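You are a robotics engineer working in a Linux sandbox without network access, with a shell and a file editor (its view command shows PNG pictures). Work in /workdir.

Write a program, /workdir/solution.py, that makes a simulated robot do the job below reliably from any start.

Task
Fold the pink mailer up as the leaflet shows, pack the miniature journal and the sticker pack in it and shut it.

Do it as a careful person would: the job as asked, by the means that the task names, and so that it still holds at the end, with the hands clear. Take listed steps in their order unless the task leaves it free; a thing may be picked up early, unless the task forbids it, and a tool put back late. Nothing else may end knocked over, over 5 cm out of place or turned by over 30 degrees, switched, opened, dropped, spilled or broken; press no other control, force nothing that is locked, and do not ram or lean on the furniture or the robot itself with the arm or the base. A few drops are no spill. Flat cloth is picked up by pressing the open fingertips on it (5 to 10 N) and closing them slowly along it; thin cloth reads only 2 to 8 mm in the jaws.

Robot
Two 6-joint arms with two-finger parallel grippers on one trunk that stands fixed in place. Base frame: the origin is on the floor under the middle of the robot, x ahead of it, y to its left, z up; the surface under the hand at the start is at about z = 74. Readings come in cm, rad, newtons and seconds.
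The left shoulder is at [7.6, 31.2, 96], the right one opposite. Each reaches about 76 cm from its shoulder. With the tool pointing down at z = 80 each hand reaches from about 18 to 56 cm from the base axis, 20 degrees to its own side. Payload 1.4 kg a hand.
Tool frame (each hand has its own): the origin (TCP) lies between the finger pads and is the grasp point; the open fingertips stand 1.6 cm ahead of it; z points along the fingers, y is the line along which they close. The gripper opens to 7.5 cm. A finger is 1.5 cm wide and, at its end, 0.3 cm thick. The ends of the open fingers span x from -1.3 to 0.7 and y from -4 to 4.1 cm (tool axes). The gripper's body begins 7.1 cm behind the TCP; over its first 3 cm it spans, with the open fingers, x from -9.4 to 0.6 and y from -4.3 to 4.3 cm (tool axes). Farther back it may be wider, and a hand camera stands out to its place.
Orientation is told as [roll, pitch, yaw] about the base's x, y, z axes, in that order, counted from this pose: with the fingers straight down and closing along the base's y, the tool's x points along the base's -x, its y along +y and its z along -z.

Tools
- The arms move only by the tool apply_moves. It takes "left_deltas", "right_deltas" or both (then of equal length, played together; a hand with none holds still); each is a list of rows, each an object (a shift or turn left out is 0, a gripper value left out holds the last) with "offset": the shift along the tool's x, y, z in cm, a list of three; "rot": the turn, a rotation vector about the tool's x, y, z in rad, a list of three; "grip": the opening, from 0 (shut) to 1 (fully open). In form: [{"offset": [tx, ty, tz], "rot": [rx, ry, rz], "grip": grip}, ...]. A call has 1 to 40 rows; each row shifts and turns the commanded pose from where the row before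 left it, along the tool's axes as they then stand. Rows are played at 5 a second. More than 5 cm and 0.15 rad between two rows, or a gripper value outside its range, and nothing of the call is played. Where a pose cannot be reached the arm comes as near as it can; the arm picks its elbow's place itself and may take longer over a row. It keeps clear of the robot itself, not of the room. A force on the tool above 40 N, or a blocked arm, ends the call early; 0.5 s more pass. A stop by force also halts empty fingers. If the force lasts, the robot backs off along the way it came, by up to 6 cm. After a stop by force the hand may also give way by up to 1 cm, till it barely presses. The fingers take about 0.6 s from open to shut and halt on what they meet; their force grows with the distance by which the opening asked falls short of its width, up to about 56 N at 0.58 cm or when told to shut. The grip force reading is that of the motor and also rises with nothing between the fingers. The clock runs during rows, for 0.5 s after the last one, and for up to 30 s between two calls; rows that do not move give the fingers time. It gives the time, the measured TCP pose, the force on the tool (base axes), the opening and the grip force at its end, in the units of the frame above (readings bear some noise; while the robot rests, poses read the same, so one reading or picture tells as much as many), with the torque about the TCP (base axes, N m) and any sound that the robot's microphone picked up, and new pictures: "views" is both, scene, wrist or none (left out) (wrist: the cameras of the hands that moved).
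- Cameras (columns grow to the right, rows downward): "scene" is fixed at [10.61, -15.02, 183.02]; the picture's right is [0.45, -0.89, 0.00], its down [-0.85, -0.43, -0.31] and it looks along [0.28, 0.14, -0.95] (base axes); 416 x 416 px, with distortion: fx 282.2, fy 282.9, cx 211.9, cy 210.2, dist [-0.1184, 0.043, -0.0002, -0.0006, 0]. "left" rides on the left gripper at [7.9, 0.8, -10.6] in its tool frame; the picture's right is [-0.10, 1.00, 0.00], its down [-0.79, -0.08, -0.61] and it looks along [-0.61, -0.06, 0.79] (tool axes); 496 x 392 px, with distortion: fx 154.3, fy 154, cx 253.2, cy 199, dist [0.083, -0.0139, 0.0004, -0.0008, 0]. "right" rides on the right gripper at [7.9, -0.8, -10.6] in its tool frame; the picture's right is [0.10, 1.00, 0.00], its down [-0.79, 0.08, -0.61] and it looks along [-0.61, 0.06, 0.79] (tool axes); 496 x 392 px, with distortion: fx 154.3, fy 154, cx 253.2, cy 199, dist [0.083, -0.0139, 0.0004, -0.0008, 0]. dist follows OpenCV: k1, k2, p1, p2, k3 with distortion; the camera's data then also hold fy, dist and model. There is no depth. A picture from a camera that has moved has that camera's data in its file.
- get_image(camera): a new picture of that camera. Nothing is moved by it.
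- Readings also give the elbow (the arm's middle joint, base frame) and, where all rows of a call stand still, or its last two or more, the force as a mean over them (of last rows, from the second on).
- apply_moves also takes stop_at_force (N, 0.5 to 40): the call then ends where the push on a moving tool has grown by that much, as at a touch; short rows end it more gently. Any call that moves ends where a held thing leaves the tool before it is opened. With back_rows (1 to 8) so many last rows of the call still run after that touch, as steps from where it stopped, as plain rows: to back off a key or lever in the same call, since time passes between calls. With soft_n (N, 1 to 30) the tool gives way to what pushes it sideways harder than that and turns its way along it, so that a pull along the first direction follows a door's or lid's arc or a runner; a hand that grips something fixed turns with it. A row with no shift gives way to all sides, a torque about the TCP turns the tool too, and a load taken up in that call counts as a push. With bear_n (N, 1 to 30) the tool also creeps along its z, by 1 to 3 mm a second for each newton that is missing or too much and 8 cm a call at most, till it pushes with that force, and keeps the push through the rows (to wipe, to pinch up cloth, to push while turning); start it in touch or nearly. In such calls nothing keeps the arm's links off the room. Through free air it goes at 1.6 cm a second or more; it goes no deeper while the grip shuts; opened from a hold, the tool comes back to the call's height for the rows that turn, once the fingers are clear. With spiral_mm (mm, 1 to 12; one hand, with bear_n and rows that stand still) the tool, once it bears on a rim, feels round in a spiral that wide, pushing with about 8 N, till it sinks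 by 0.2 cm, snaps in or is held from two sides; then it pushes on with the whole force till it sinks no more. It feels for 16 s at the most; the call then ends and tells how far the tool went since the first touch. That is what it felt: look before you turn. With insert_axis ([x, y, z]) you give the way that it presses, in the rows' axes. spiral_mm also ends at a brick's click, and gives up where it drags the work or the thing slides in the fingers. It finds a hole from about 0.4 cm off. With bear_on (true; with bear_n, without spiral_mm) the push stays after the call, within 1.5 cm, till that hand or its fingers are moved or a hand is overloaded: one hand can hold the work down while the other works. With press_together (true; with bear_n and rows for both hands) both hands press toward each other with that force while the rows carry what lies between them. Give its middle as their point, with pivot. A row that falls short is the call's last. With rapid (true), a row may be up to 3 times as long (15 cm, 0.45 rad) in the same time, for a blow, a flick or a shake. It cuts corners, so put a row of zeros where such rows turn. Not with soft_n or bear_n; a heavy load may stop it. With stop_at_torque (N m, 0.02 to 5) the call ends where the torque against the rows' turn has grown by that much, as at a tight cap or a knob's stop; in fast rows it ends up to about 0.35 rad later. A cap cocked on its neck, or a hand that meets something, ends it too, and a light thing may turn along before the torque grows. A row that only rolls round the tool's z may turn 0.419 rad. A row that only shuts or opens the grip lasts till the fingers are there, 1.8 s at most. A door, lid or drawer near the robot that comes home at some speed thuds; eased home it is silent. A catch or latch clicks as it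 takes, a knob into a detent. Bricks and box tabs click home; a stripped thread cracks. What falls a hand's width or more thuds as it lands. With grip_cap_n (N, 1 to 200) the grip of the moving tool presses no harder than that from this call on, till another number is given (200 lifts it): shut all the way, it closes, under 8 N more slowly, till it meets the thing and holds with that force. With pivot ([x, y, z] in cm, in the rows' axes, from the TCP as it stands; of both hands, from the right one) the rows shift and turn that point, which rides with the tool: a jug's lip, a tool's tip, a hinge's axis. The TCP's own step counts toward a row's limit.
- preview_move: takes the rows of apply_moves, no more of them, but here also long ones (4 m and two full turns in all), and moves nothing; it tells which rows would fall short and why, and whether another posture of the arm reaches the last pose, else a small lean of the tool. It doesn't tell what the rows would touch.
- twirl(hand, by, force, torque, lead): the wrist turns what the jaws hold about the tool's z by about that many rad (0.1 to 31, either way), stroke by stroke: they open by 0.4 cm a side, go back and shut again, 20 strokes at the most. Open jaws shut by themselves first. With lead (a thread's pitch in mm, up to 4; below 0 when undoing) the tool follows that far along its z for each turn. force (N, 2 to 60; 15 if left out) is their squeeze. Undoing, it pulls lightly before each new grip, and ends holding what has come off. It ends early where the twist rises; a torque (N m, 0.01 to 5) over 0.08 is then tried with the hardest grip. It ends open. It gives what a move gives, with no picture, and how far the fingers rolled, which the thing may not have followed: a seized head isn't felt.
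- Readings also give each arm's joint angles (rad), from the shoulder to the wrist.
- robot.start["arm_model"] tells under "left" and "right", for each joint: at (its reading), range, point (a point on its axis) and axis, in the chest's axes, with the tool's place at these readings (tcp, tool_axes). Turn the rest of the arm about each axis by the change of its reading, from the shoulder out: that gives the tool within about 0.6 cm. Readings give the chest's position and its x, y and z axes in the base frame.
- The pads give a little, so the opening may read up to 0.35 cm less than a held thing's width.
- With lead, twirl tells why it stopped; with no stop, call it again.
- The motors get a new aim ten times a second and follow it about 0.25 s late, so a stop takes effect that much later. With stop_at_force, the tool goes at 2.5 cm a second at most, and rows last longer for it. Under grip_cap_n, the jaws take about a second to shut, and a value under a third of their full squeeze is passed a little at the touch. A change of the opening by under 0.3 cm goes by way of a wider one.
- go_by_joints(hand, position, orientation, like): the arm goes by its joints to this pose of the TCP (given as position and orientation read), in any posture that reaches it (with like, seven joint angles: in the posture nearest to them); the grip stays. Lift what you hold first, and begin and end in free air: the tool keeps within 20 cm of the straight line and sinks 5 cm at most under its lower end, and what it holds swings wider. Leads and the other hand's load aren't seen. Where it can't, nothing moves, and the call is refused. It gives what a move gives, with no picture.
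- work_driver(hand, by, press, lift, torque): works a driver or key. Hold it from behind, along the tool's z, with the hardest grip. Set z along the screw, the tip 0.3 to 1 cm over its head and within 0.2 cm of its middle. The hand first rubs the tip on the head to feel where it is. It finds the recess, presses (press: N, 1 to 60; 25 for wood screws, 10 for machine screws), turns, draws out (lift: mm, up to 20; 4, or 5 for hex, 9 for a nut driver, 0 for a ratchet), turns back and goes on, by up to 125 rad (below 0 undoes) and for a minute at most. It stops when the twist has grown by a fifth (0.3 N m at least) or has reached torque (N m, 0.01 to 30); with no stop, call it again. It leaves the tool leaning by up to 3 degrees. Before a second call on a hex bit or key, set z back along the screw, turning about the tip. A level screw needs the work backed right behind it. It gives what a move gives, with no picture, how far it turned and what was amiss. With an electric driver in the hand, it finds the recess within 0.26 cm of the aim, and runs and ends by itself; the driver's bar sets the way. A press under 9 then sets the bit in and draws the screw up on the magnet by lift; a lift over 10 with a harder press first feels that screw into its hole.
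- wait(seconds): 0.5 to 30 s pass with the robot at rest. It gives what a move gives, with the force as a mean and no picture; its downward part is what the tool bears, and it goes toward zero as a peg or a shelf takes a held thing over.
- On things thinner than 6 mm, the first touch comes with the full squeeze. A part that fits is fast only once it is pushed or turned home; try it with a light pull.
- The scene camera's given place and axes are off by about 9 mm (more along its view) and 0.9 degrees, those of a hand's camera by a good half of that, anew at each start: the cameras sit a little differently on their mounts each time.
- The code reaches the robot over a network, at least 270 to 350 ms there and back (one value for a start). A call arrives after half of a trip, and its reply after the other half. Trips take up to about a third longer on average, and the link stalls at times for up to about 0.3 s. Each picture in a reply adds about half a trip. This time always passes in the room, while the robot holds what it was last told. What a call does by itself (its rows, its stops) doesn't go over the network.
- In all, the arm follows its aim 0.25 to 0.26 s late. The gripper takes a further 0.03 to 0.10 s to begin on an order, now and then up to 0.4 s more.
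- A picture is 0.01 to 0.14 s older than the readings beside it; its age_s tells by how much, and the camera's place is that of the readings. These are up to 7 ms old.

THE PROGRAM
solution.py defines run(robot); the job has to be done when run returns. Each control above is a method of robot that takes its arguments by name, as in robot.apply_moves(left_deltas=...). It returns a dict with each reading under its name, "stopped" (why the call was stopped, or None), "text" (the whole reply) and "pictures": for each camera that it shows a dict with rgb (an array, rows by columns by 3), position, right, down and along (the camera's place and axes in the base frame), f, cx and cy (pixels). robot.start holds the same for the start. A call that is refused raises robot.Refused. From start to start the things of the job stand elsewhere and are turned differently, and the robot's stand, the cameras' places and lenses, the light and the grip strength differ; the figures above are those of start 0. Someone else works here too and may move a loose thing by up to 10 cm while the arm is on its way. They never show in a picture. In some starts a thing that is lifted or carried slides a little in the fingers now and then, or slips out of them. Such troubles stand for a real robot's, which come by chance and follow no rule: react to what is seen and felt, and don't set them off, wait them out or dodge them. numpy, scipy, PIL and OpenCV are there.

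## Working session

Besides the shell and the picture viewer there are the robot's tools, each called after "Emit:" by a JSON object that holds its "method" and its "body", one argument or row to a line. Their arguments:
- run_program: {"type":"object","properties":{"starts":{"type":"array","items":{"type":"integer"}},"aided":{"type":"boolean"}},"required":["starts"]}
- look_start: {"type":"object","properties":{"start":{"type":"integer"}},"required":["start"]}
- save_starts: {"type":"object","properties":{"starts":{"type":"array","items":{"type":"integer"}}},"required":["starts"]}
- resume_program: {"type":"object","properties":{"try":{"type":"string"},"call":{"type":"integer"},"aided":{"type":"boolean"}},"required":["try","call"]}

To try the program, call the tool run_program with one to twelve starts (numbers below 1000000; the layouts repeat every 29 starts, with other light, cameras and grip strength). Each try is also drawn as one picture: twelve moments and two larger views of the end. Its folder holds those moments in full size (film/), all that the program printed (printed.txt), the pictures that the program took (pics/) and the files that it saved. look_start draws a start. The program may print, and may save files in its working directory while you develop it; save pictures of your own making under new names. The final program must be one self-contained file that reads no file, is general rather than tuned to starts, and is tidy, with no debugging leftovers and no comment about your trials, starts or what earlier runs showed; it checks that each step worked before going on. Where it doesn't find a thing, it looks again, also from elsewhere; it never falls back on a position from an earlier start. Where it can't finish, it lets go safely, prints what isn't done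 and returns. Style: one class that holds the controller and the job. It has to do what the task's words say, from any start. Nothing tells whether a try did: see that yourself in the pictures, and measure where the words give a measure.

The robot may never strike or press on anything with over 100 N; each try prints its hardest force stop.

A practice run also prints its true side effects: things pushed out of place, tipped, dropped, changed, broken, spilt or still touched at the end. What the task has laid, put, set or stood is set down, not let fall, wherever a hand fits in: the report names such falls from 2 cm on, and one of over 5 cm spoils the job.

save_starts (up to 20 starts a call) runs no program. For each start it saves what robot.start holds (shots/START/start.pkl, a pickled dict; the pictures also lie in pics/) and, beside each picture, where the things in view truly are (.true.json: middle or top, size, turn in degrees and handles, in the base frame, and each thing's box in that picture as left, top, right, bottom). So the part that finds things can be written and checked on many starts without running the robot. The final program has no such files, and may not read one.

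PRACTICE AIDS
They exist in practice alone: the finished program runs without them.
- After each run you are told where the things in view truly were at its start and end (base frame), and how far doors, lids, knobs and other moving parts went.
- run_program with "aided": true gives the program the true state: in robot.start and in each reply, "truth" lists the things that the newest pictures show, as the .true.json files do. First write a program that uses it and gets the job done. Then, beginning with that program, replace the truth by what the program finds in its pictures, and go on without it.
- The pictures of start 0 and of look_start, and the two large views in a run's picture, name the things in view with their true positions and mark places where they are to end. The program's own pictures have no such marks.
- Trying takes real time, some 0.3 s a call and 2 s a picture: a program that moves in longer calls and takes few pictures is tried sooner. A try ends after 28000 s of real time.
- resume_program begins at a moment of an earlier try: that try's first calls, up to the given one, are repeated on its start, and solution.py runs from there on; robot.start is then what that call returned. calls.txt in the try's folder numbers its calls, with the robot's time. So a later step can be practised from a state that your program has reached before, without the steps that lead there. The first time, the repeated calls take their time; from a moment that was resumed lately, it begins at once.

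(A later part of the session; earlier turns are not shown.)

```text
pair (place of the shut fingertips, rotation of the tool).
"""
import re
from collections import namedtuple

import cv2
import numpy as np
from scipy.optimize import least_squares
from scipy.spatial.transform import Rotation

HANDS = ("left", "right")
JOINTS = [0, 1, 3, 4, 5, 6]
TIP = np.array([0.1, 0.0, 1.6])
FULL_OPENING = 7.5
FINGER_OUTLINE = np.array([[0.65, 0.165, 1.6], [0.69, 0.627, -1.07], [0.76, 2.24, -5.0]]) - TIP
JOINT_DRAG = np.array([0.0065, 0.006, 0.005, 0.014, 0.014, 0.016])
JOINT_DRAG_PER_LOAD = np.array([0, 0.0021, 0.003, 0.005, 0, 0])
JOINT_BIAS_PER_LOAD = np.array([0, -0.0003, -0.00055, -0.006, -0.01, 0])
JOINT_SCATTER = np.array([0.003, 0.006, 0.005, 0.009, 0.007, 0.008])
JOINT_STIFFNESS = np.array([80, 80, 80, 10, 10, 10])
CARD = 0.17

# A waypoint: the fingertips' place, the tool's rotation, the opening, and the force to exert there.
Stop = namedtuple("Stop", "place axes opening force", defaults=(None, np.zeros(3)))

# An arm's error terms: joint zeros, sag, play, and a small twist at each joint and at the tool.
ARM_PRIOR = np.r_[[0] * 6, 0, 0, 0, 0.008, 0.015, 0, -0.002, -0.001, -0.001, -0.002, -0.003, -0.004, [0] * 42]
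ARM_SPREAD = np.r_[0.012, 0.015, 0.015, 0.04, 0.04, 0.04, 0, 0.002, 0.002, 0.008, 0.008, 0, [0.0015] * 3, [0.0025] * 3,
                   ([0.1] * 3 + [0.004] * 3) * 6, [0.25] * 3, [0.01] * 3]
ARM = {"left": slice(0, 60), "right": slice(60, 120)}
BOX, FOLDS, SLACK = slice(120, 126), slice(126, 142), slice(142, 148)


def blank_panels():
    """The die-cut: each panel's parent, hinge point, hinge axis and outline when flat."""
    def both(half):
        return half + [(-x, y) for x, y in half[::-1]]

    def mirrored(points, sx, sy=1):
        return [(sx * x, sy * y) for x, y in points][::sx * sy]

    ear = [(9.48, 6.2), (14.65, 6.2), (15.03, 6.6), (15.03, 10.05), (12.6, 11.4), (9.48, 11.62)]
    outer = [(9.82, -5.95), (15.72, -6.03), (15.72, 6.03), (9.82, 5.95)]
    top = [(15.72, -5.62), (16.4, -5.62), (16.4, 5.62), (15.72, 5.62)]
    inner = [(16.4, -5.6), (22.15, -5.33), (22.15, -4.2), (22.45, -4.0), (22.45, -2.2), (22.15, -2.0),
             (22.15, 2.0), (22.45, 2.2), (22.45, 4.0), (22.15, 4.2), (22.15, 5.33), (16.4, 5.6)]
    wing = [(8.7, 12.1), (9.6, 12.2), (10.5, 12.65), (11.5, 13.55), (12.6, 15.0), (13.8, 16.95), (13.8, 20.95),
            (8.7, 22.7)]
    panels = {
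        "floor": (None, (0, 0), (1, 0), both([(9.82, -5.9), (9.82, 5.9)])),
        "front": ("floor", (0, -5.9), (-1, 0),
                  both([(0.45, -10.8), (0.9, -11.15), (1.12, -11.8), (9.48, -11.8), (9.48, -5.9)])),
        "back": ("floor", (0, 5.9), (1, 0), both([(9.48, 5.9), (9.48, 11.8)])),
        "lid": ("back", (0, 11.8), (1, 0), both([(8.7, 11.8), (8.7, 23.25)])),
        "tuck": ("lid", (0, 23.25), (1, 0), both([(8.33, 23.25), (8.33, 27.0), (8.0, 27.95), (7.35, 28.55), (6.4, 28.8)])),
    }
    for side, s in (("left", -1), ("right", 1)):
        panels[side + " front ear"] = ("front", (s * 9.48, 0), (0, -s), mirrored(ear, s, -1))
        panels[side + " back ear"] = ("back", (s * 9.48, 0), (0, -s), mirrored(ear, s))
        panels[side + " outer"] = ("floor", (s * 9.82, 0), (0, -s), mirrored(outer, s))
        panels[side + " top"] = (side + " outer", (s * 15.72, 0), (0, -s), mirrored(top, s))
        panels[side + " inner"] = (side + " top", (s * 16.4, 0), (0, -s), mirrored(inner, s))
        panels[side + " wing"] = ("lid", (s * 8.7, 0), (0, -s), mirrored(wing, s))
    return {name: (parent, np.array([*point, 0.1]), np.array([*axis, 0.0]), np.array(outline))
            for name, (parent, point, axis, outline) in panels.items()}


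PANELS = blank_panels()
NAMES = list(PANELS)


def turn(vector):
    return cv2.Rodrigues(np.asarray(vector, float))[0]


def turn_of(matrix):
    return Rotation.from_matrix(matrix).as_rotvec()


def unit(v):
    v = np.asarray(v, float)
    return v / (np.linalg.norm(v, axis=-1, keepdims=True) + 1e-12)


def tool_axes(fingers, camera_side):
    """The tool's rotation with its fingers along one direction and its camera towards another."""
    z = unit(fingers)
    y = unit(np.cross(z, camera_side))
    return np.column_stack([np.cross(y, z), y, z])


def project(picture, camera, points):
    """Pixels of points for a camera pose (place, rotation), and which of them are in the picture."""
    local = (points - camera[0]) @ camera[1]
    depth = np.maximum(local[..., 2], 0.3)
    x, y = local[..., 0] / depth, local[..., 1] / depth
    seen = (local[..., 2] > 1) & (x * x + y * y < 3.6)
    r2 = np.minimum(x * x + y * y, 3.6)
    k1, k2, p1, p2, k3 = picture.get("dist", np.zeros(5))
    radial = 1 + r2 * (k1 + r2 * (k2 + r2 * k3))
    u = picture["f"] * (x * radial + 2 * p1 * x * y + p2 * (r2 + 2 * x * x)) + picture["cx"]
    v = picture.get("fy", picture["f"]) * (y * radial + p1 * (r2 + 2 * y * y) + 2 * p2 * x * y) + picture["cy"]
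    rows, columns = picture["rgb"].shape[:2]
    return np.stack([u, v], -1), seen & (u > 3) & (v > 3) & (u < columns - 4) & (v < rows - 4)


def sample(image, pixels):
    grid = np.atleast_3d(pixels.reshape(-1, pixels.shape[-2], 2)).astype(np.float32)
    values = cv2.remap(np.asarray(image, np.float32), grid, None, cv2.INTER_LINEAR, borderMode=cv2.BORDER_REPLICATE)
    return values.reshape(pixels.shape[:-1] + image.shape[2:])


def chroma(rgb):
    logs = np.log(np.asarray(rgb, np.float32) + 4)
    return np.stack([logs[..., 0] - logs[..., 1], logs[..., 2] - logs[..., 1]], -1)


class Trouble(Exception):
    """A step that did not work."""


class Core:
    def __init__(self, robot):
        self.robot = robot
        self.now = robot.start
        self.chain = {hand: self.read_chain(hand) for hand in HANDS}
        self.state = np.r_[ARM_PRIOR, ARM_PRIOR, 42, 0, 74, 0, 0, -np.pi / 2, np.zeros(22)]
        self.cov = np.diag(np.r_[ARM_SPREAD, ARM_SPREAD, 3, 3, 0.5, 0.002, 0.002, 0.2, np.zeros(22)] ** 2)
        self.aim = {hand: self.joints(hand) for hand in HANDS}
        self.sent = {hand: self.forward(hand, self.aim[hand])[:2] for hand in HANDS}
        self.heading = {hand: np.zeros(6) for hand in HANDS}
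        self.trim = {hand: np.zeros(6) for hand in HANDS}
        self.force = {hand: np.zeros(3) for hand in HANDS}
        self.behind = {hand: False for hand in HANDS}
        self.servo = {hand: np.tile([1.0, 0], (6, 1)) for hand in HANDS}
        self.servo_cov = {hand: np.tile(np.diag([0.15, 0.004]) ** 2, (6, 1, 1)) for hand in HANDS}
        self.opening = {hand: FULL_OPENING for hand in HANDS}
        self.pink = {camera: np.array([0.33, 0.09]) for camera in (*HANDS, "scene")}
        self.told_mount = {hand: self.given_mount(hand) for hand in HANDS}
        self.mount = dict(self.told_mount)
        self.sounds, self.carrying = [], False
        self.build_blank()

    # ---------------------------------------------------------------- arm model

    def read_chain(self, hand):
        model, chest = self.robot.start["arm_model"][hand], np.array(self.now["chest position"])
        axes = Rotation.from_matrix(np.array(model["tool_axes"]).T).as_matrix()
        return dict(at=np.array(model["at"])[JOINTS], range=np.array(model["range"])[JOINTS],
                    point=np.array(model["point"])[JOINTS] + chest, axis=unit(np.array(model["axis"])[JOINTS]),
                    tip=np.array(model["tcp"]) + chest + axes @ TIP, axes=axes)

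    def forward(self, hand, q, twists=None):
        """Fingertip place, tool rotation, Jacobian and link frames at joint angles q."""
        chain = self.chain[hand]
        R, t, frames = np.eye(3), np.zeros(3), []
        for i, point in enumerate([*chain["point"], chain["tip"]]):
            step = turn(chain["axis"][i] * (q[i] - chain["at"][i])) if i < 6 else np.eye(3)
            frames.append((R @ point + t, R))
            if twists is not None:
                step, t = turn(twists[i, 3:]) @ step, t + R @ twists[i, :3]
            t, R = t + R @ (point - step @ point), R @ step
        tip = R @ chain["tip"] + t
        axes = np.array([frame[1] @ axis for frame, axis in zip(frames, chain["axis"])])
        levers = tip - np.array([frame[0] for frame in frames[:6]])
        return tip, R @ chain["axes"], np.vstack([np.cross(axes, levers).T, axes.T]), frames

    def gravity(self, hand, q):
        """The torque (N m) that the links' weight puts on each joint."""
        tip, R, jacobian, frames = self.forward(hand, q)
        at = np.array([frame[0] for frame in frames[:6]])
        masses = np.array([0, 1.47, 0.98, 0.47, 0.4, 0.6])
        middles = np.array([at[0], (at[1] + at[2]) / 2, (at[2] + at[3]) / 2, 0.3 * at[3] + 0.7 * at[4], at[5],
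                            tip + R @ [-4.5, 0, -11.6]])
        moments = np.cumsum((masses[:, None] * middles)[::-1], 0)[::-1] - np.cumsum(masses[::-1])[::-1, None] * at
        return (np.cross(moments, [0, 0, -0.0981]) * jacobian[3:].T).sum(1)

    def true_forward(self, hand, q, terms=None, heading=None):
        """As forward, but where the hand truly is when the motors read q."""
        terms = self.state[ARM[hand]] if terms is None else terms
        heading = self.heading[hand] if heading is None else heading
        bent = q + terms[:6] + terms[6:12] * self.gravity(hand, q) + terms[12:18] * heading
        return self.forward(hand, bent, terms[18:].reshape(7, 6))

    def solve(self, hand, pose, q, twists=None):
        q = np.array(q, float)
        for _ in range(40):
            tip, R, jacobian, _ = self.forward(hand, q, twists)
            miss = np.r_[pose[0] - tip, 20 * turn_of(pose[1] @ R.T)]
            if np.abs(miss).max() < 0.003:
                return q
            jacobian[3:] *= 20
            step = np.linalg.solve(jacobian.T @ jacobian + 0.02 * np.eye(6), jacobian.T @ miss)
            q += step / max(1, np.abs(step).max() / 0.4)
        return None

    def inverse(self, hand, pose, q=None):
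        """Motor angles that truly bring the hand to a pose, or None where it is out of reach."""
        terms, limits = self.state[ARM[hand]], self.chain[hand]["range"]
        q = self.solve(hand, pose, self.aim[hand] if q is None else q, terms[18:].reshape(7, 6))
        if q is None:
            return None
        q = q - terms[:6] - terms[6:12] * self.gravity(hand, q)
        return q if np.all((q > limits[:, 0] + 0.06) & (q < limits[:, 1] - 0.06)) else None

    def read_pose(self, hand):
        R = Rotation.from_euler("xyz", self.now[hand + "_orientation"]).as_matrix() @ np.diag([-1.0, 1, -1])
        return np.array(self.now[hand + "_position"]) + R @ TIP, R

    def joints(self, hand):
        return np.array(self.now[hand + "_joint angles"])[JOINTS]

    def where(self, hand):
        return self.true_forward(hand, self.joints(hand))[:2]

    def aimed(self, hand):
        return self.true_forward(hand, self.aim[hand], heading=np.zeros(6))[:2]

    def width(self, hand):
        return self.now[hand + "_width"]

    # ---------------------------------------------------------------- motion

    def play(self, tracks, **options):
        """Plays rows of (motor angles, opening, force) for one or both hands."""
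        count, done = max(map(len, tracks.values())), 0
        while done < count or any(self.behind[hand] for hand in tracks):
            rows, first = {hand + "_deltas": [] for hand in tracks}, done
            for _ in range(40):
                if done < count or any(self.behind[hand] for hand in tracks):
                    for hand, track in tracks.items():
                        rows[hand + "_deltas"].append(self.row(hand, *track[min(done, len(track) - 1)]))
                    done += 1
            self.now = self.robot.apply_moves(**rows, **options)
            reason = self.now["stopped"] or "".join(f"{key}: {value}" for key, value in self.now.items() if "out of reach" in key)
            if reason:
                for hand in tracks:
                    self.aim[hand], self.behind[hand] = self.joints(hand), False
                    self.sent[hand] = self.forward(hand, self.aim[hand] + self.lead(hand) * (not self.now["stopped"]))[:2]
                if "left the tool" not in reason or self.carrying:
                    raise Trouble(f"a move ended early ({reason})")
                done = min(first + int(re.search(r"row (\d+)", reason)[1]), count - 1)

    def lead(self, hand):
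        """How far the motors must be told beyond their aim, against friction, weight and play."""
        load = self.gravity(hand, self.aim[hand])
        scale, bias = self.servo[hand].T
        drag = (JOINT_DRAG + JOINT_DRAG_PER_LOAD * np.abs(load)) * scale - self.state[ARM[hand]][12:18]
        push = self.force[hand] @ self.forward(hand, self.aim[hand])[2][:3] / 100 / JOINT_STIFFNESS
        return drag * self.heading[hand] + JOINT_BIAS_PER_LOAD * load + bias + self.trim[hand] + push

    def learn_servo(self, hand):
        """Refines each joint's friction and bias by what a move through free air has left."""
        drag = (JOINT_DRAG + JOINT_DRAG_PER_LOAD * np.abs(self.gravity(hand, self.aim[hand]))) * self.heading[hand]
        for j in np.flatnonzero(np.abs(self.heading[hand]) > 0.99):
            h, cov = np.array([drag[j], 1]), self.servo_cov[hand][j] + np.diag([0, 0.0004 ** 2])
            gain = cov @ h / (h @ cov @ h + JOINT_SCATTER[j] ** 2)
            self.servo[hand][j] += gain * np.clip(self.joint_miss(hand)[j] + self.trim[hand][j], -0.015, 0.015)
            self.servo_cov[hand][j] = cov - np.outer(gain, h @ cov)

    def joint_miss(self, hand):
        return self.aim[hand] - self.state[ARM[hand]][12:18] * self.heading[hand] - self.joints(hand)

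    def felt(self, hand):
        """The force that the fingertips exert, by how far the joints give."""
        weights = 1 / (JOINT_SCATTER * JOINT_STIFFNESS)
        levers = self.forward(hand, self.aim[hand])[2][:3].T / 100 * weights[:, None]
        return self.force[hand] + np.linalg.lstsq(levers, (self.joint_miss(hand) + self.trim[hand]) / JOINT_SCATTER, rcond=None)[0]

    def row(self, hand, q, opening, force):
< truncated lines 299-348 >
...own in stops.items()}, **options)

    def swing(self, stops, **options):
        self.play({hand: self.joint_track(hand, stop) for hand, stop in stops.items()}, **options)
        for hand in stops:
            self.learn_servo(hand)

    def grip(self, hand, opening, **options):
        self.play({hand: [(self.aim[hand], opening, self.force[hand])] * 2}, **options)

    def settle(self, *hands, tolerance=0.15):
        """Takes out what the joints' friction has left of a move."""
        for _ in range(4):
            late = {}
            for hand in hands:
                miss = self.joint_miss(hand)
                if np.linalg.norm(self.aimed(hand)[0] - self.where(hand)[0]) > tolerance:
                    back = (miss * self.heading[hand] < 0.9 * np.abs(miss)) & (np.abs(miss) > 0.004)
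                    self.heading[hand] = np.where(back, np.sign(miss), self.heading[hand])
                    self.trim[hand] = np.where(back, 0, np.clip(self.trim[hand] + miss, -0.025, 0.025))
                    late[hand] = [(self.aim[hand], self.opening[hand], self.force[hand])]
            if not late:
                return
            self.play(late)

    # ---------------------------------------------------------------- mailer model

    def build_blank(self):
        """Points along the panels' edges, and a map that tells the panel at each spot of the blank."""
        self.panel_map = np.full((920, 1000), -1, np.int8)
        points, tangents, owners = [], [], []
        for index, (_, _, _, outline) in enumerate(PANELS.values()):
            cv2.fillPoly(self.panel_map, [np.round((outline + [25, 15]) * 20).astype(np.int32)], index)
            for a, b in zip(outline, np.roll(outline, -1, 0)):
                count = int(np.linalg.norm(b - a) / 0.55)
                for i in range(count):
                    points.append([*(a + (b - a) * (i + 0.5) / count), 0.1])
                    tangents.append([*unit(b - a), 0])
                    owners.append(index)
        self.edge_points, self.edge_tangents, self.edge_owners = map(np.array, (points, tangents, owners))
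        self.hangs_on = np.eye(len(NAMES), dtype=bool)
        for index, (parent, *_) in enumerate(PANELS.values()):
            if parent:
                self.hangs_on[index] |= self.hangs_on[NAMES.index(parent)]

    def box_pose(self, state=None):
        box = (self.state if state is None else state)[BOX]
        return box[:3].copy(), turn([box[3], box[4], 0]) @ turn([0, 0, box[5]])

    def panel_poses(self, state=None):
        state = self.state if state is None else state
        poses = [self.box_pose(state)]
        for (parent, point, axis, _), angle in zip(list(PANELS.values())[1:], state[FOLDS]):
            (t, R), fold = poses[NAMES.index(parent)], turn(axis * angle)
            poses.append((t + R @ (point - fold @ point), R @ fold))
        return np.array([pose[0] for pose in poses]), np.array([pose[1] for pose in poses])

    def at(self, place, R, opening=None, force=(0, 0, 0)):
        """A hand's stop, given in the mailer's frame, in the base frame."""
        origin, axes = self.box_pose()
        return Stop(origin + axes @ place, axes @ R, opening, axes @ force)

    def in_box(self, pose):
        origin, axes = self.box_pose()
        return axes.T @ (pose[0] - origin), axes.T @ pose[1]

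    def fold(self, name):
        return np.degrees(self.state[FOLDS][NAMES.index(name) - 1])

    def expect(self, name, degrees, spread):
        self.doubt(FOLDS.start + NAMES.index(name) - 1, np.radians(spread), np.radians(degrees))

    def doubt(self, index, spread, value=None):
        """Forgets what was known of one term of the state."""
        self.cov[index, :] = self.cov[:, index] = 0
        self.cov[index, index] = spread ** 2
        if value is not None:
            self.state[index] = value

    def may_have_slid(self, distance):
        for index, spread in ((0, distance), (1, distance), (5, distance / 12)):
            self.cov[BOX.start + index, BOX.start + index] += spread ** 2

    def first_hit(self, poses, eye, rays):
        """The panel that each ray meets first (-1 for none), and at what multiple of the ray."""
        nearest, panel = np.full(len(rays), np.inf), np.full(len(rays), -1)
        for index, (t, R) in enumerate(zip(*poses)):
            start, along = (eye - t) @ R - [0, 0, 0.1], rays @ R
            reach = -start[2] / np.where(np.abs(along[:, 2]) < 1e-9, 1e-9, along[:, 2])
            cell = np.clip((start[:2] + reach[:, None] * along[:, :2] + [25, 15]) * 20 + 0.5, 0, [999, 919]).astype(int)
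            hit = (self.panel_map[cell[:, 1], cell[:, 0]] == index) & (reach > 0) & (reach < nearest)
            nearest[hit], panel[hit] = reach[hit], index
        return panel, nearest

    # ---------------------------------------------------------------- cameras

    def given_mount(self, hand):
        picture, (tip, R) = self.now["pictures"][hand], self.read_pose(hand)
        place, axes = self.given_camera(picture)
        return R.T @ (place - tip), R.T @ axes

    @staticmethod
    def given_camera(picture):
        axes = np.column_stack([picture["right"], picture["down"], picture["along"]])
        return np.array(picture["position"]), Rotation.from_matrix(axes).as_matrix()

    def snap(self, hand):
        """A picture from a hand's camera, with the arm's posture."""
        picture = dict(self.robot.get_image(camera=hand)["pictures"][hand])
        place, axes = self.given_camera(picture)
        R = axes @ self.told_mount[hand][1].T
        q = self.solve(hand, (place - R @ self.told_mount[hand][0], R), self.joints(hand))
        picture.update(hand=hand, q=self.joints(hand) if q is None else q, heading=self.heading[hand].copy(), width=self.width(hand))
        return picture

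    def camera(self, picture, state=None):
        state, hand = self.state if state is None else state, picture["hand"]
        tip, R, _, _ = self.true_forward(hand, picture["q"], state[ARM[hand]], picture["heading"])
        tip, R = tip + state[SLACK][:3], turn(state[SLACK][3:]) @ R
        return tip + R @ self.mount[hand][0], R @ self.mount[hand][1]

    def pinkness(self, rgb, camera):
        off = (chroma(rgb) - self.pink[camera]) / [0.2, 0.24]
        return np.clip(1.5 - 1.25 * np.linalg.norm(off, axis=-1), 0, 1)

    @staticmethod
    def edge_normals(picture, camera, points, tangents, outward):
        pixels, seen = project(picture, camera, points)
        along = project(picture, camera, points + 0.02 * tangents)[0] - pixels
        out = project(picture, camera, points + 0.02 * outward)[0] - pixels
        normals = unit(along[:, ::-1] * [1, -1])
        return pixels, normals * np.sign((normals * out).sum(1))[:, None], seen

    def finger_edges(self, width):
        points, tangents, outward = [], [], []
        for side in (1, -1):
            for a, b in zip(FINGER_OUTLINE, FINGER_OUTLINE[1:]):
                for share in np.linspace(0.12, 0.88, 10):
                    points.append((a + (b - a) * share + [0, width / 2, 0]) * [1, side, 1])
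                    tangents.append(unit(b - a) * [1, side, 1])
                    outward.append([0, side, 0])
        if width < 0.1:
            points, tangents, outward = points + [FINGER_OUTLINE[0] * [1, 0, 1]] * 3, tangents + [[0, 1, 0]] * 3, outward + [[0, 0, 1]] * 3
        return np.array(points), np.array(tangents), np.array(outward)

    def fit_mount(self, hand, pictures):
        """Places a hand's camera by where its pictures show the fingers."""
        place, axes = self.mount[hand]
        edges = [self.finger_edges(picture["width"]) for picture in pictures]
        reds = [np.log(cv2.GaussianBlur(picture["rgb"][..., 0].astype(np.float32), (0, 0), 0.7) + 10) for picture in pictures]
        shifts = np.mgrid[-1:1.01:0.125, -1.5:1.51:0.125, -3:3.01:0.25].reshape(3, -1).T @ axes.T
        score = 0
        for picture, red, edge in zip(pictures, reds, edges):
            normals = self.edge_normals(picture, (place, axes), *edge)[1]
            pixels = project(picture, (place, axes), edge[0] - shifts[:, None])[0]
            score += np.minimum(sample(red, pixels + 1.5 * normals) - sample(red, pixels - 1.5 * normals), 0.7).sum(1)
        x = np.r_[shifts[np.argmax(score)], 0, 0, 0]

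        def mounted(x):
            return turn(0.006 * x[3:]) @ (place + x[:3]), turn(0.006 * x[3:]) @ axes

        def misses(x):
            return np.concatenate([((project(picture, mounted(x), points)[0] - found) * normals).sum(1)
                                   for picture, points, found, normals in matches] + [x[3:]])

        for _ in range(3):
            matches, offsets = [], np.arange(-3, 3.1, 0.5)
            for picture, edge in zip(pictures, edges):
                pixels, normals, _ = self.edge_normals(picture, mounted(x), *edge)
                profile = sample(picture["rgb"][..., 0], pixels[:, None] + offsets[:, None] * normals[:, None])
                rise = np.maximum(np.diff(profile, axis=1), 0) ** 2
                found = pixels + normals * (rise @ (offsets[:-1] + 0.25) / (rise.sum(1) + 1e-6))[:, None]
                clear = profile[:, -1] - profile[:, 0] > 15
                matches.append((picture, edge[0][clear], found[clear], normals[clear]))
            x = least_squares(misses, x, loss="cauchy", f_scale=0.4).x
        self.mount[hand] = mounted(x)
        return np.median(np.abs(misses(x)))

    # ---------------------------------------------------------------- tracking the mailer

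    def edge_geometry(self, state, eye):
        """The edge points as the outline of card of some thickness, with their tangents and outward directions."""
        poses = self.panel_poses(state)
        t, R = poses[0][self.edge_owners], poses[1][self.edge_owners]
        points = np.einsum("nij,nj->ni", R, self.edge_points) + t
        tangents = np.einsum("nij,nj->ni", R, self.edge_tangents)
        outward = unit(np.cross(tangents, points - eye))
        outward *= np.sign((outward * np.cross(tangents, R[:, :, 2])).sum(1))[:, None]
        points += outward * np.abs((outward * R[:, :, 2]).sum(1))[:, None] * CARD / 2
        return poses, points, tangents, outward

    def match_edges(self, picture, state, reach):
        """Finds, within reach pixels of where the model puts it, the outline of the card."""
        camera = self.camera(picture, state)
        poses, points, tangents, outward = self.edge_geometry(state, camera[0])
        pixels, normals, seen = self.edge_normals(picture, camera, points, tangents, outward)
        rays = points - camera[0]
        pixel = np.linalg.norm(rays, axis=1, keepdims=True) / picture["f"]
        for gap in (1.0, 3.5):
            seen &= self.first_hit(poses, camera[0], rays + gap * pixel * outward)[0] < 0
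        seen &= self.first_hit(poses, camera[0], rays - (CARD / 2 + 2 * pixel) * outward)[0] >= 0
        index = np.flatnonzero(seen)
        if len(index) == 0:
            return index, pixels[index], normals[index], index
        offsets = np.arange(-reach - 3, reach + 3.01, 0.5)
        colours = sample(picture["rgb"], pixels[index, None] + offsets[:, None] * normals[index, None])
        pink = self.pinkness(colours, picture["hand"])
        drop = (pink[:, :-12] + pink[:, 2:-10] + pink[:, 4:-8] - pink[:, 8:-4] - pink[:, 10:-2] - pink[:, 12:]) / 3
        best, each = np.argmax(drop - 0.25 * np.abs(offsets[6:-6]) / reach, 1), np.arange(len(index))
        window = colours[each[:, None], best[:, None] + np.arange(13)]
        inside, outside = window[:, :2].mean(1), window[:, -2:].mean(1)
        hidden = (np.abs(chroma(outside)).max(1) < 0.22) & (outside[:, 0] < 0.55 * inside[:, 0])
        contrast = inside - outside * ((inside * outside).sum(1) / ((outside ** 2).sum(1) + 1))[:, None]
        share = ((window - outside[:, None]) * contrast[:, None]).sum(2) / (((inside - outside) * contrast).sum(1)[:, None] + 1e-3)
        found = pixels[index] + normals[index] * (offsets[best] + 0.5 * np.clip(share, -0.2, 1.2).sum(1) - 0.25)[:, None]
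        good = (drop[each, best] > 0.45) & ~hidden
        return index[good], found[good], normals[index][good], index

    def edge_jacobian(self, picture, state, index, normals):
        """Pixels of the edge points, and how they move along their normals with each term of the state."""
        hand, camera = picture["hand"], self.camera(picture, state)
        poses, points, _, _ = self.edge_geometry(state, camera[0])
        points = points[index]
        pixels = project(picture, camera, points)[0]
        pull = np.column_stack([((project(picture, camera, points + 0.01 * axis)[0] - pixels) * normals).sum(1) * 100
                                for axis in np.eye(3)])
        H = np.zeros((len(index), len(state)))
        H[:, BOX] = np.hstack([pull, np.cross(points - poses[0][0], pull)])
        for k, (_, point, axis, _) in enumerate(PANELS.values()):
            if k:
                swing = np.cross(poses[1][k] @ axis, points - poses[0][k] - poses[1][k] @ point)
                H[:, FOLDS.start + k - 1] = (swing * pull).sum(1) * self.hangs_on[self.edge_owners[index], k]
        tip, _, jacobian, frames = self.true_forward(hand, picture["q"], state[ARM[hand]], picture["heading"])
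        H[:, SLACK] = -np.hstack([pull, np.cross(points - tip, pull)])
        twists = [np.block([[R, np.cross(R.T, tip - point).T], [np.zeros((3, 3)), R]]) for point, R in frames]
        H[:, ARM[hand]] = H[:, SLACK] @ np.hstack([jacobian, jacobian * self.gravity(hand, picture["q"]),
                                                   jacobian * picture["heading"], *twists])
        return pixels, H

    def track(self, picture, reaches=(12, 7, 4, 3), need=0.4):
        """Refines arms, mailer and folds by one picture; tells what share of the outline was where it should be."""
        for index, spread in zip(range(SLACK.start, SLACK.stop), [0.07] * 3 + [0.003] * 3):
            self.doubt(index, spread, 0)
        state, identity = self.state.copy(), np.eye(len(self.state))
        for reach in reaches:
            index, found, normals, sought = self.match_edges(picture, state, reach)
            if len(index) < 12:
                return 0.0
            for scale in (reach, reach / 2, reach / 4):
                pixels, H = self.edge_jacobian(picture, state, index, normals)
                miss = ((found - pixels) * normals).sum(1)
                weighted = H.T / (1 + (miss / scale) ** 2) / max(1.2, reach / 3) ** 2
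                cov = np.linalg.solve(identity + self.cov @ weighted @ H, self.cov)
                state = self.state + cov @ weighted @ (miss + H @ (state - self.state))
        share = np.sum(np.abs(miss) < 1.5) / len(sought)
        picture.update(state=state.copy(), found=found[np.abs(miss) < 1.5])
        if share > need:
            self.state, self.cov = state, (cov + cov.T) / 2
            self.state[SLACK] = 0
        return share
```

```bash
cd /workdir; cat dev/job.py; cat dev/dbg.py dev/ex.py; cat solution.py; cat dev/L dev/V dev/C
```

```text
from core import *
import core

X, Y, Z = np.eye(3)
SIDE = {"left": -1, "right": 1}
OTHER = {"left": "right", "right": "left"}
TOUCH = 0.22


def sin(degrees):
    return np.sin(np.radians(degrees))


def cos(degrees):
    return np.cos(np.radians(degrees))


class Job(Core):
    def stop(self, hand, place, tilt, opening=0.0, force=(0, 0, 0), ground=False, finger=0):
        """A stop in the mailer's frame, with x towards the hand's own side.

        tilt: degrees by which the fingers point inwards and towards the lid, and by which the
        camera is swung from the front wall to the hand's own side.
        ground: the height is that of the lowest corner of the fingertips over what they touch.
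        """
        mirror, (inward, forward, spin, sweep) = np.array([SIDE[hand], 1, 1]), np.radians([*tilt, 0][:4])
        R = turn(X * forward) @ turn(Y * inward * SIDE[hand]) @ turn(Z * spin * SIDE[hand]) @ turn(X * sweep) @ tool_axes(-Z, -Y)
        lift = ground * (TOUCH + 0.5 * abs(R[2, 0]))
        return self.at(mirror * place + lift * Z + R[:, 1] * SIDE[hand] * finger * opening / 2, R, opening, mirror * force)

    def place_of(self, hand):
        return self.in_box(self.where(hand))[0] * [SIDE[hand], 1, 1]

    def press(self, hand, spot, tilt, force=12, shove=0, above=1.5):
        self.move(hand, self.stop(hand, [*spot, above], tilt, ground=True), step=2.5)
        self.move(hand, *[self.stop(hand, [*spot, z], tilt, 0, (Y * shove - Z * force) * share, True)
                          for z, share in ((0.3, 0), (CARD, 0), (CARD, 0.3), (CARD, 1))])

    def rise(self, hand, height):
        place, R = self.aimed(hand)
        self.move(hand, Stop(place, R), Stop(place + 0.5 * Z, R), Stop(np.r_[place[:2], self.state[BOX][2] + height], R), step=2.5)

    def scoop_side(self, hand, y=0.0, lean=6):
        """Trails a finger pad over the table against the side's edge and carries it up by friction."""
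        def at(depth, z, force=0 * Z):
            return self.stop(hand, [22.15 - depth, y, z], (lean, 0, 0), 6, force, True, 1)

        def arc(*angles):
            self.move(hand, *[at(10 - 10 * cos(a), 10 * sin(a), turn(Y * np.radians(-a)) @ [-min(3.5 + a / 6, 6.5), 0, min(a / 30, 1)])
                              for a in angles], step=0.5)
            return self.now[hand + "_finger_force"] > 0.45

        self.move(hand, at(-0.7, 2), step=2.5)
        self.move(hand, at(-0.7, 0.35), at(-0.7, 0.05), at(-0.7, 0, -1.5 * Z))
        self.move(hand, *[at(0, 0, -3.5 * X - down * Z) for down in (1, 0.5, 0)], step=0.25)
        self.move(hand, at(0, 0.4, -3.5 * X), step=0.1)
        held = arc(6, 12) and arc(20, 30) and (arc(38, 46) or True);self.tr()
        self.move(hand, at(-1.5, self.place_of(hand)[2]), step=2)
        return held

    def turned(self, stop, crease, degrees):
        """A stop turned about the front or back crease."""
        hinge = self.at([0, crease, 0.1], np.eye(3))
        R = turn(hinge.axes[:, 0] * np.radians(degrees))
        return Stop(hinge.place + R @ (stop.place - hinge.place), R @ stop.axes, stop.opening, R @ stop.force)

    def crank_front(self):
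        def at(x, z, opening):
            return self.stop("left", [x, 1, z], (55, 0, 0), opening, finger=1)

        self.move("left", at(25, 5, 3), step=2)
        self.move("left", at(23.5, 0.55, 3), at(20.1, 0.55, 3), at(19.6, 2, 3), at(19.4, 3, 1.5), at(19.4, 3, 0))
        self.grip("left", 0);self.st('left');self.tr()
        self.rise("right", 3)
        self.press("right", [3, -7.3], (35, 0, 0), 20)
        self.move("left", *[self.turned(at(19.4, 3, 0), -5.9, a) for a in (10, 20, 30, 42)]);self.st('left');self.tr()
        self.move("left", *[self.turned(at(19.4, 3, 0), -5.9, a) for a in (30, 22, 12)]);self.st('left');self.tr()
        self.move("left", *[self.turned(stop, -5.9, 12) for stop in (at(19.4, 3, 3), at(20, 1.2, 3), at(24.5, 1.2, 3))])

    def reaching(self, hand, place, tilt, *more, **options):
        """As stop, with the fingers pointing as much farther ahead as the arm needs."""
        for extra in range(0, 40, 4):
            stop = self.stop(hand, place, np.add(tilt, [0, extra, 0]), *more, **options)
            q = self.inverse(hand, stop, [0.5 * SIDE[hand], 0.6, 1.6, 0.6, 1.57, 0])
            if q is not None and q[2] > 0.45 and abs(q[4] - np.pi / 2) < 1.38:
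                break
        return stop

    def behind_lid(self, angle, moment=0.0):
        radius, inward = np.interp(angle, [110, 165], [13, 10]), np.interp(angle, [15, 30, 115, 160], [62, 68, 60, 40])
        R = turn(X * np.radians(angle))
        place = [6, 5.9, 0] + R @ [0, radius, -0.7]
        return self.reaching("left", place, (inward, 0, 0), 0, R @ Z * 100 * moment / radius)

    def before_front(self, angle, share=1.0, back=0.0):
        out, across = np.array([0, -cos(angle), sin(angle)]), np.array([0, sin(angle), cos(angle)])
        hook = np.interp(angle, [10, 70], [1, 0]) * (1.2 * out + [0, 0.2, -0.8] + 0.3 * across)
        place = [2.8, -5.9 - back, 0.1] + 4.7 * out - 0.3 * across + hook
        force = np.interp(angle, [10, 28, 90, 135], [0, 4, 4.8, 6]) * across - np.interp(angle, [30, 70], [4, 0]) * out
        return self.stop("left", place, (np.interp(angle, [10, 90], [12, 25]), np.interp(angle, [10, 100], [14, 30]), 90), 0, share * force)

    def dwell(self, seconds=6):
        self.now = self.robot.wait(seconds=seconds)

    def beside_ear(self, hand, end, angle, share=1.0, gap=0.0, z=2.6):
        """end: -1 for the front ear, 1 for the back ear."""
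        out, across = np.array([cos(angle), -end * sin(angle), 0]), np.array([-sin(angle), -end * cos(angle), 0])
        if end < 0:
            tilt = blend(angle, {0: (30, 12, -55), 90: (32, 14, -40), 135: (24, 16, -40)})
        else:
            tilt = blend(angle, {0: (52, 0, 0), 45: (52, 12, 0), 85: (46, 38, 0), 110: (30, 42, 0), 135: (18, 42, 0)})
        stop = self.stop(hand, [9.48, end * 6.15, z] + 4.1 * out - gap * across, tilt, 0, 1.3 * share * across)
        return self.touching(stop, hand, across)

    def fold_ear(self, hand, end):
        self.move(hand, self.stop(hand, [17.5, 0, 5], (40, 5, 0)), self.stop(hand, [17.5, end * 8.5, 4 if end > 0 else 7], (40, 5, 0)),
                  self.beside_ear(hand, end, 0, 0, 1.5, 2.6 if end > 0 else 7), self.beside_ear(hand, end, 0, 0, 1.5), step=2.5)
        for aa in ((0,15,30,45),(60,75,90),(105,120,130)):
            self.move(hand, *[self.beside_ear(hand, end, a, min(a / 30, 1)) for a in aa]);self.st(hand);self.tr()
        self.dwell()
        self.move(hand, *[self.beside_ear(hand, end, a, 0) for a in (125, 110, 95, 75, 60)], step=1.5)

    def touching(self, stop, hand, push):
        """A stop drawn back so that the fingertips' rim, not their middle, meets the card."""
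        push = self.box_pose()[1] @ (push * [SIDE[hand], 1, 1])
        return stop._replace(place=stop.place - push * (CARD / 2 + np.abs(push @ stop.axes) @ [0.55, 0.17, 0]))

    @staticmethod
    def on_side(outer, top, inner, along, off=0.0):
        """The x and z of a spot of the inner wall, with the side's three panels pointing at these angles."""
        angles, lengths = np.array([outer, top, inner, inner - 90]), np.array([5.9, 0.68, along, off])
        return np.array([9.82 + lengths @ cos(angles), 0.1 + lengths @ sin(angles)])

    def holding_side(self, hand, outer, top, inner, opening=0.0, along=3.0):
        x, z = self.on_side(outer, top, inner, along)
        return self.stop(hand, [x, -2, z], (90 - inner, 0, 0, 12), opening)

    def pinch_side(self, hand, y):
        def at(x, z, opening):
            return self.stop(hand, [x, y, z], (55, 0, 0, 12), opening, finger=1)

        self.move(hand, at(25, 5, 3.5), step=2.5)
        self.move(hand, at(23.5, 0.6, 3.5), at(20.1, 0.6, 3.5), at(19.4, 2, 3.5), at(18.9, 2.8, 1.5), at(18.9, 2.8, 0))
        self.grip(hand, 0);self.st(hand);self.tr()
        return self.width(hand) > 0.08

    def crease_side(self, hand):
        assert self.pinch_side(hand, -2)
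        self.move(hand, *[self.holding_side(hand, *k) for k in ((5, 35, 55), (4, 32, 80), (3, 30, 100), (3, 28, 122))])
        self.dwell();self.st(hand);self.tr()
        self.move(hand, *[self.holding_side(hand, *k) for k in ((15, 38, 120), (30, 52, 120), (48, 70, 122))])
        self.dwell(3);self.st(hand);self.tr()
        self.move(hand, self.holding_side(hand, 30, 52, 107), self.holding_side(hand, 27, 49, 103, 3), self.holding_side(hand, 27, 49, 103, 3, 7.5));self.tr()

    def stand_walls(self, hand):
        def at(y, z, tilt, x=7.5):
            return self.stop(hand, [x, y, z], tilt)

        self.move(hand, at(-9, 9, (35, 5, -50), 10), at(-9, 4.6, (35, 5, -50)), step=2.5)
        self.move(hand, at(-6.2, 4.6, (35, 5, -50)));self.st(hand);self.tr()
        self.move(hand, at(-8.5, 5, (35, 5, -50)), at(-8.5, 10, (35, 5, -50), 10), at(-3, 13, (55, 0, 0), 18), at(12, 13, (60, 0, 0), 18), self.behind_lid(58), step=2.5)
        self.move(hand, self.behind_lid(75), self.behind_lid(93));self.st(hand);self.tr()
        self.move(hand, self.behind_lid(70), at(11, 13, (60, 0, 0), 18), at(0, 13, (55, 0, 0), 19), step=2.5);self.tr()

    def roll_side(self, hand):
        self.move(hand, self.stop(hand, [19, -1.5, 5], (52, 0, 0, 15)), self.stop(hand, [17.5, -1.5, 1], (52, 0, 0, 15)), step=2.5)
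        self.move(hand, *[self.outside_wall(hand, a, 0, min((a - 20) / 30, 1)) for a in (22, 35, 50, 65, 78, 87)])
        self.dwell();self.st(hand);self.tr()
        self.move(hand, self.outside_wall(hand, 70, 0, 0), self.outside_wall(hand, 50, 0, 0), self.stop(hand, [17.5, -1.5, 3.5], (52, 0, 0, 15)),
                  self.astride(hand, (17.5, 4), (14.5, 8)));self.see('a',hand)
        for o, t, i, tip in ((70, 95, 155, (11.9, 4.2)), (87, 112, 180, (10.3, 3.6)), (88, 120, 210, (10.2, 3.3)), (89, 135, 240, (10.1, 3)), (90, 170, 268, (10, 2.6))):
            self.move(hand, self.astride(hand, tip, self.on_side(o, t, i, 3.5, 0.2)), step=0.5);self.st(hand,i);self.see('r',hand)
        self.grip(hand, 0);self.st(hand);self.see('sq',hand)
        self.grip(hand, 2.5);self.tr()

    def astride(self, hand, outer_tip, inner_tip, y=-1.5):
        (x, z), (dx, dz) = np.add(outer_tip, inner_tip) / 2, np.subtract(inner_tip, outer_tip)
        return self.stop(hand, [x, y, z], (np.degrees(np.arctan2(dz, -dx)), 0, 0, 20), np.hypot(dx, dz))

    def outside_wall(self, hand, angle, gap=0.0, share=1.0):
        out, across = np.array([cos(angle), 0, sin(angle)]), np.array([-sin(angle), 0, cos(angle)])
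        place = [9.82, -1.5, 0.1] + 4.4 * out - (gap + np.interp(angle, [20, 45], [0.9, 0.25])) * across
        return self.stop(hand, place, (52, 0, 0, 15), 0, 1.6 * share * across)


def blend(at, table):
    """Interpolates the rows of a table."""
    return [np.interp(at, list(table), column) for column in zip(*table.values())]
"""Development wrapper: logs calls, pictures with model overlay, and checkpoints for resume."""
import os
os.environ['OMP_NUM_THREADS']='1';os.environ['OPENBLAS_NUM_THREADS']='1'
import pickle,time,traceback,numpy as np,cv2
np.set_printoptions(precision=2,suppress=True,linewidth=200)
SH={'front wall':'F','back wall':'B','lid':'lid','tuck flap':'tuck'}
for s in ('left','right'):
    for a,b in (('front ear','fe'),('back ear','be'),('outer wall','o'),('wall top','t'),('inner wall','i'),('lid wing','w')): SH[s+' '+a]=s[0].upper()+b
class Rob:
    def __init__(s,r):
        s.r=r;s.start=r.start;s.Refused=r.Refused;s.n=0;s.f=open('log.txt','w');s.truth={};s.calls=[];s.fresh={};s.note(r.start)
    def say(s,*a): print(f'[{s.n}]',*a,file=s.f,flush=True)
    def note(s,r):
        if r.get('pictures'):
            s.fresh={t['name']:t for t in r.get('truth') or []}
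        else: s.fresh={t['name']:t for t in r.get('truth') or []}
        s.truth.update(s.fresh)
    def __getattr__(s,name):
        def f(**k):
            r=getattr(s.r,name)(**k);s.n+=1;s.note(r)
            s.calls.append((name,k,{a:b for a,b in r.items() if a not in('pictures','text')}))
            for l in r['text'].split('\n'):
                if l and not l.startswith(('time','left_','right_','chest','left joints','right joints','pictures','taken')): s.say('TEXT',l[:250])
            return r
        return f
def wrap(M,Base):
    class Dbg(Base):
        def __init__(s,robot,ck=None):
            robot=Rob(robot);s.t0=time.time();os.makedirs('ov',exist_ok=True)
            if ck:
                d=pickle.load(open(ck,'rb'));robot.n=d.pop('_n');robot.start=d.pop('_start');now=robot.r.start
                Base.__init__(s,robot);s.__dict__.update(d)
                if 'left_position' in now: s.now=now
            else: Base.__init__(s,robot)
        def say(s,*a): s.robot.say(*a)
        def ck(s,name):
            d={k:v for k,v in s.__dict__.items() if k not in('robot','t0','panel_map','edge_points','edge_tangents','edge_owners')};d['_n']=s.robot.n;d['_start']=s.robot.start
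            pickle.dump(d,open(f'ck_{name}.pkl','wb'));s.say('CK',name,'t',s.now['time'],'real',round(time.time()-s.t0))
        def tr(s,label=''):
            T=s.robot.fresh;m=T.get('pink mailer')
            s.say(label,'TRUE',(m['centre'],m['yaw'],m['tilt']) if m else '',' '.join(f"{b}={T['pink mailer '+a]['now']:.0f}" for a,b in SH.items() if 'pink mailer '+a in T and abs(T['pink mailer '+a]['now'])>2.4))
        def st(s,h,label=''):
            s.say(label,h[0],'at',s.in_box(s.where(h))[0],'err',s.in_box(s.where(h))[0]-s.in_box(s.aimed(h))[0],'felt',(s.box_pose()[1].T@s.felt(h)).round(1),'w',s.width(h),s.now[h+'_finger_force'])
        def overlay(s,p,label='',state=None):
            im=cv2.resize(p['rgb'][...,::-1],None,fx=2,fy=2,interpolation=cv2.INTER_CUBIC);im=(255*(im/255)**.75).astype(np.uint8)
            if state is not None:
                cam=s.camera(p,state);poses,P,_,_=s.edge_geometry(state,cam[0]);uv,ok=M.project(p,cam,P)
                ok&=s.first_hit(poses,cam[0],P-cam[0])[1]>.97
                for u in uv[ok]: cv2.circle(im,tuple(int(a) for a in u*2+1),1,(255,255,0),-1)
                for u in p.get('found',[]): cv2.circle(im,tuple(int(a) for a in u*2+1),2,(0,255,0),-1)
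            if p['rgb'].shape[0]!=p['rgb'].shape[1]: im=cv2.rotate(im,cv2.ROTATE_180)
            cv2.imwrite(f"ov/{s.robot.n:04d}{p.get('hand','s')[0]}_{label}.jpg",im)
        def track(s,p,*a,**k):
            pre=(s.state.copy(),s.cov.copy(),dict(s.mount),dict(s.pink))
            r=Base.track(s,p,*a,**k);s.overlay(p,'trk',p.get('state',s.state))
            pickle.dump((p,pre),open(f"ov/{s.robot.n:04d}.pkl",'wb'))
            s.say('track',p['hand'][0],round(float(r),2),s.state[M.BOX][:3],np.degrees(s.state[M.BOX][3:]).round(1),'slack',p.get('state',s.state)[M.SLACK][:3]);return r
        def see(s,label,*cams):
            for c in cams or ('left','right'):
                p=s.snap(c) if c!='scene' else s.robot.get_image(camera=c)['pictures'][c];s.overlay(p,label)
            s.tr(label)
        def guard(s,f):
            try: f(s)
            except Exception as e: s.say('EXC',repr(e)[:300],[f'{f.name}:{f.lineno}' for f in traceback.extract_tb(e.__traceback__)][1:])
            pickle.dump(s.robot.calls,open('calls.pkl','wb'));s.say('END t',s.now['time'],'real',round(time.time()-s.t0))
    return Dbg
import dbg,core
from job import *
D=dbg.wrap(core,Job); A=np.array; rad=np.radians
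def lean(deg,toward):
    t=unit(toward); return A([t[0]*np.sin(rad(deg)),t[1]*np.sin(rad(deg)),-np.cos(rad(deg))])
PARK={'left':Stop(A([30,38,96.]),tool_axes([.2,0,-1],[-1,0,0])),'right':Stop(A([30,-36,96.]),tool_axes([.2,0,-1],[-1,0,0]))}
def calib(s):
    m=s.robot.truth['pink mailer'];s.state[BOX]=[m['centre'][0]+.5,m['centre'][1]-.5,74,0,0,rad(m['yaw'])]
    s.swing(PARK); rng=np.random.default_rng(0)
    for h,sg in (('left',1),('right',-1)):
        c=s.at([0,5,0],np.eye(3))[0];k=0
        az=np.arctan2(c[1]-30*sg,c[0]-6);d=A([np.cos(az),np.sin(az),0])
        s.swing({h:Stop(c-10*d+[0,0,7],tool_axes(lean(0,d),-d))});P=[]
        for w in (7.5,4,0): s.grip(h,w);P.append(s.snap(h))
        s.say('mount',s.fit_mount(h,P),s.mount[h][0]+TIP)
        s.track(P[-1],(30,20,12,7,4,3))
        while k<14:
            p=c+[rng.uniform(-14,8),rng.uniform(-6,22)*sg,rng.uniform(6,16)];az=np.arctan2(p[1]-30*sg,p[0]-6)
            R=turn([0,0,az])@turn([rng.uniform(-.7,.7),rng.uniform(-.9,.5),0])@turn([0,0,rng.uniform(-1.6,1.6)])@np.diag([-1.,1,-1])
            q=s.inverse(h,(p,R))
            if q is None or q[2]<.5: continue
            cam=p+R@s.mount[h][0];d=R@[-.3,0,.95];hit=cam+d*(74-cam[2])/d[2]
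            if np.linalg.norm(hit-c)>13 or min(s.forward(h,s.aim[h]+(q-s.aim[h])*u)[0][2] for u in np.linspace(0,1,10))<78: continue
            s.swing({h:Stop(p,R)});s.track(s.snap(h),(30,20,12,7,4,3) if k<4 else (12,7,4,3));k+=1;s.st(h)
        s.swing({h:PARK[h]})
    s.cov[:120]=0;s.cov[:,:120]=0;s.tr();s.ck('cal')

def sync(s):
    m=s.robot.truth['pink mailer'];s.state[BOX][:2]=A(m['centre'][:2])+[.34,-.07];s.state[BOX][5]=rad(m['yaw']+.2)
def ang(s,*n): return [s.robot.truth['pink mailer '+a]['now'] for b in n for a in dbg.SH if dbg.SH[a]==b]
def fing(p,R,w,out):
    "tip place that puts the pad of the finger on the `out` side at p"
    return A(p,float)-R[:,1]*np.sign(R[:,1]@out)*w/2
import sys; sys.path.insert(0,'/workdir/dev')
from ex import *
def exp(s):
    for h in HANDS[::-1]:
        o=OTHER[h];s.press(o,[4,-2],(22,18,0),16,above=8)
        s.fold_ear(h,-1);s.tr();s.fold_ear(h,1);s.move(h,s.stop(h,[17,0,7],(45,10,0)),step=2.5)
        if h=='right': s.rise(o,9);s.move(o,s.stop(o,[17,-2,9],(35,10,0)),step=2.5)
        s.tr();sync(s);s.ck('ears'+h)
    s.crease_side(h);s.ck('creased');s.stand_walls(h);s.ck('stood');s.roll_side(h);s.ck('sq')
    s.rise(h,9);s.rise('right',9);s.see('rolled');s.ck('rolled')
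def run(robot): D(robot,'/workdir/runs/044_start1/ck_back.pkl').guard(exp)
#!/usr/bin/env bash
R=$(ls -dt /workdir/runs/*|head -1); echo $R; cat $R/log.txt | grep -v "${1:-^$}" | cut -c1-420
#!/usr/bin/env bash
# V cols scale pattern...
R=$(ls -dt /workdir/runs/*|head -1); c=$1; s=$2; shift; shift; F=""
for p in "$@"; do F="$F $(ls $R/ov/$p*.jpg 2>/dev/null)"; done
python3 -c "import cv2,numpy;cv2.imwrite(\"/workdir/view/a.png\",numpy.zeros((8,8),numpy.uint8))"; [ -z "${F// /}" ] || python3 /workdir/dev/mont.py /workdir/view/a.png $c $s $F
#!/usr/bin/env python3
"C run ck hand [from to]: replies in the box frame"
import sys,pickle;sys.path.insert(0,'/workdir/dev')
from off import *
r,ck,h=sys.argv[1:4];d=pickle.load(open(f'/workdir/runs/{r}/ck_{ck}.pkl','rb'));f=Fake();f.start=d['_start'];s=Job(f);s.__dict__.update(d)
C=pickle.load(open(f'/workdir/runs/{r}/calls.pkl','rb'));a,b=map(int,sys.argv[4:6]) if len(sys.argv)>4 else (0,999)
for i,(n,k,o) in list(enumerate(C))[a:b]:
    if h+'_position' in o:
        s.now=o;p,R=s.in_box(s.where(h));print(i,n,[x[0]+str(len(k[x])) for x in k if 'deltas' in x],p,R[2],(s.box_pose()[1].T@o[h+'_contact_force']).round(),o[h+'_width'],o[h+'_finger_force'])
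```

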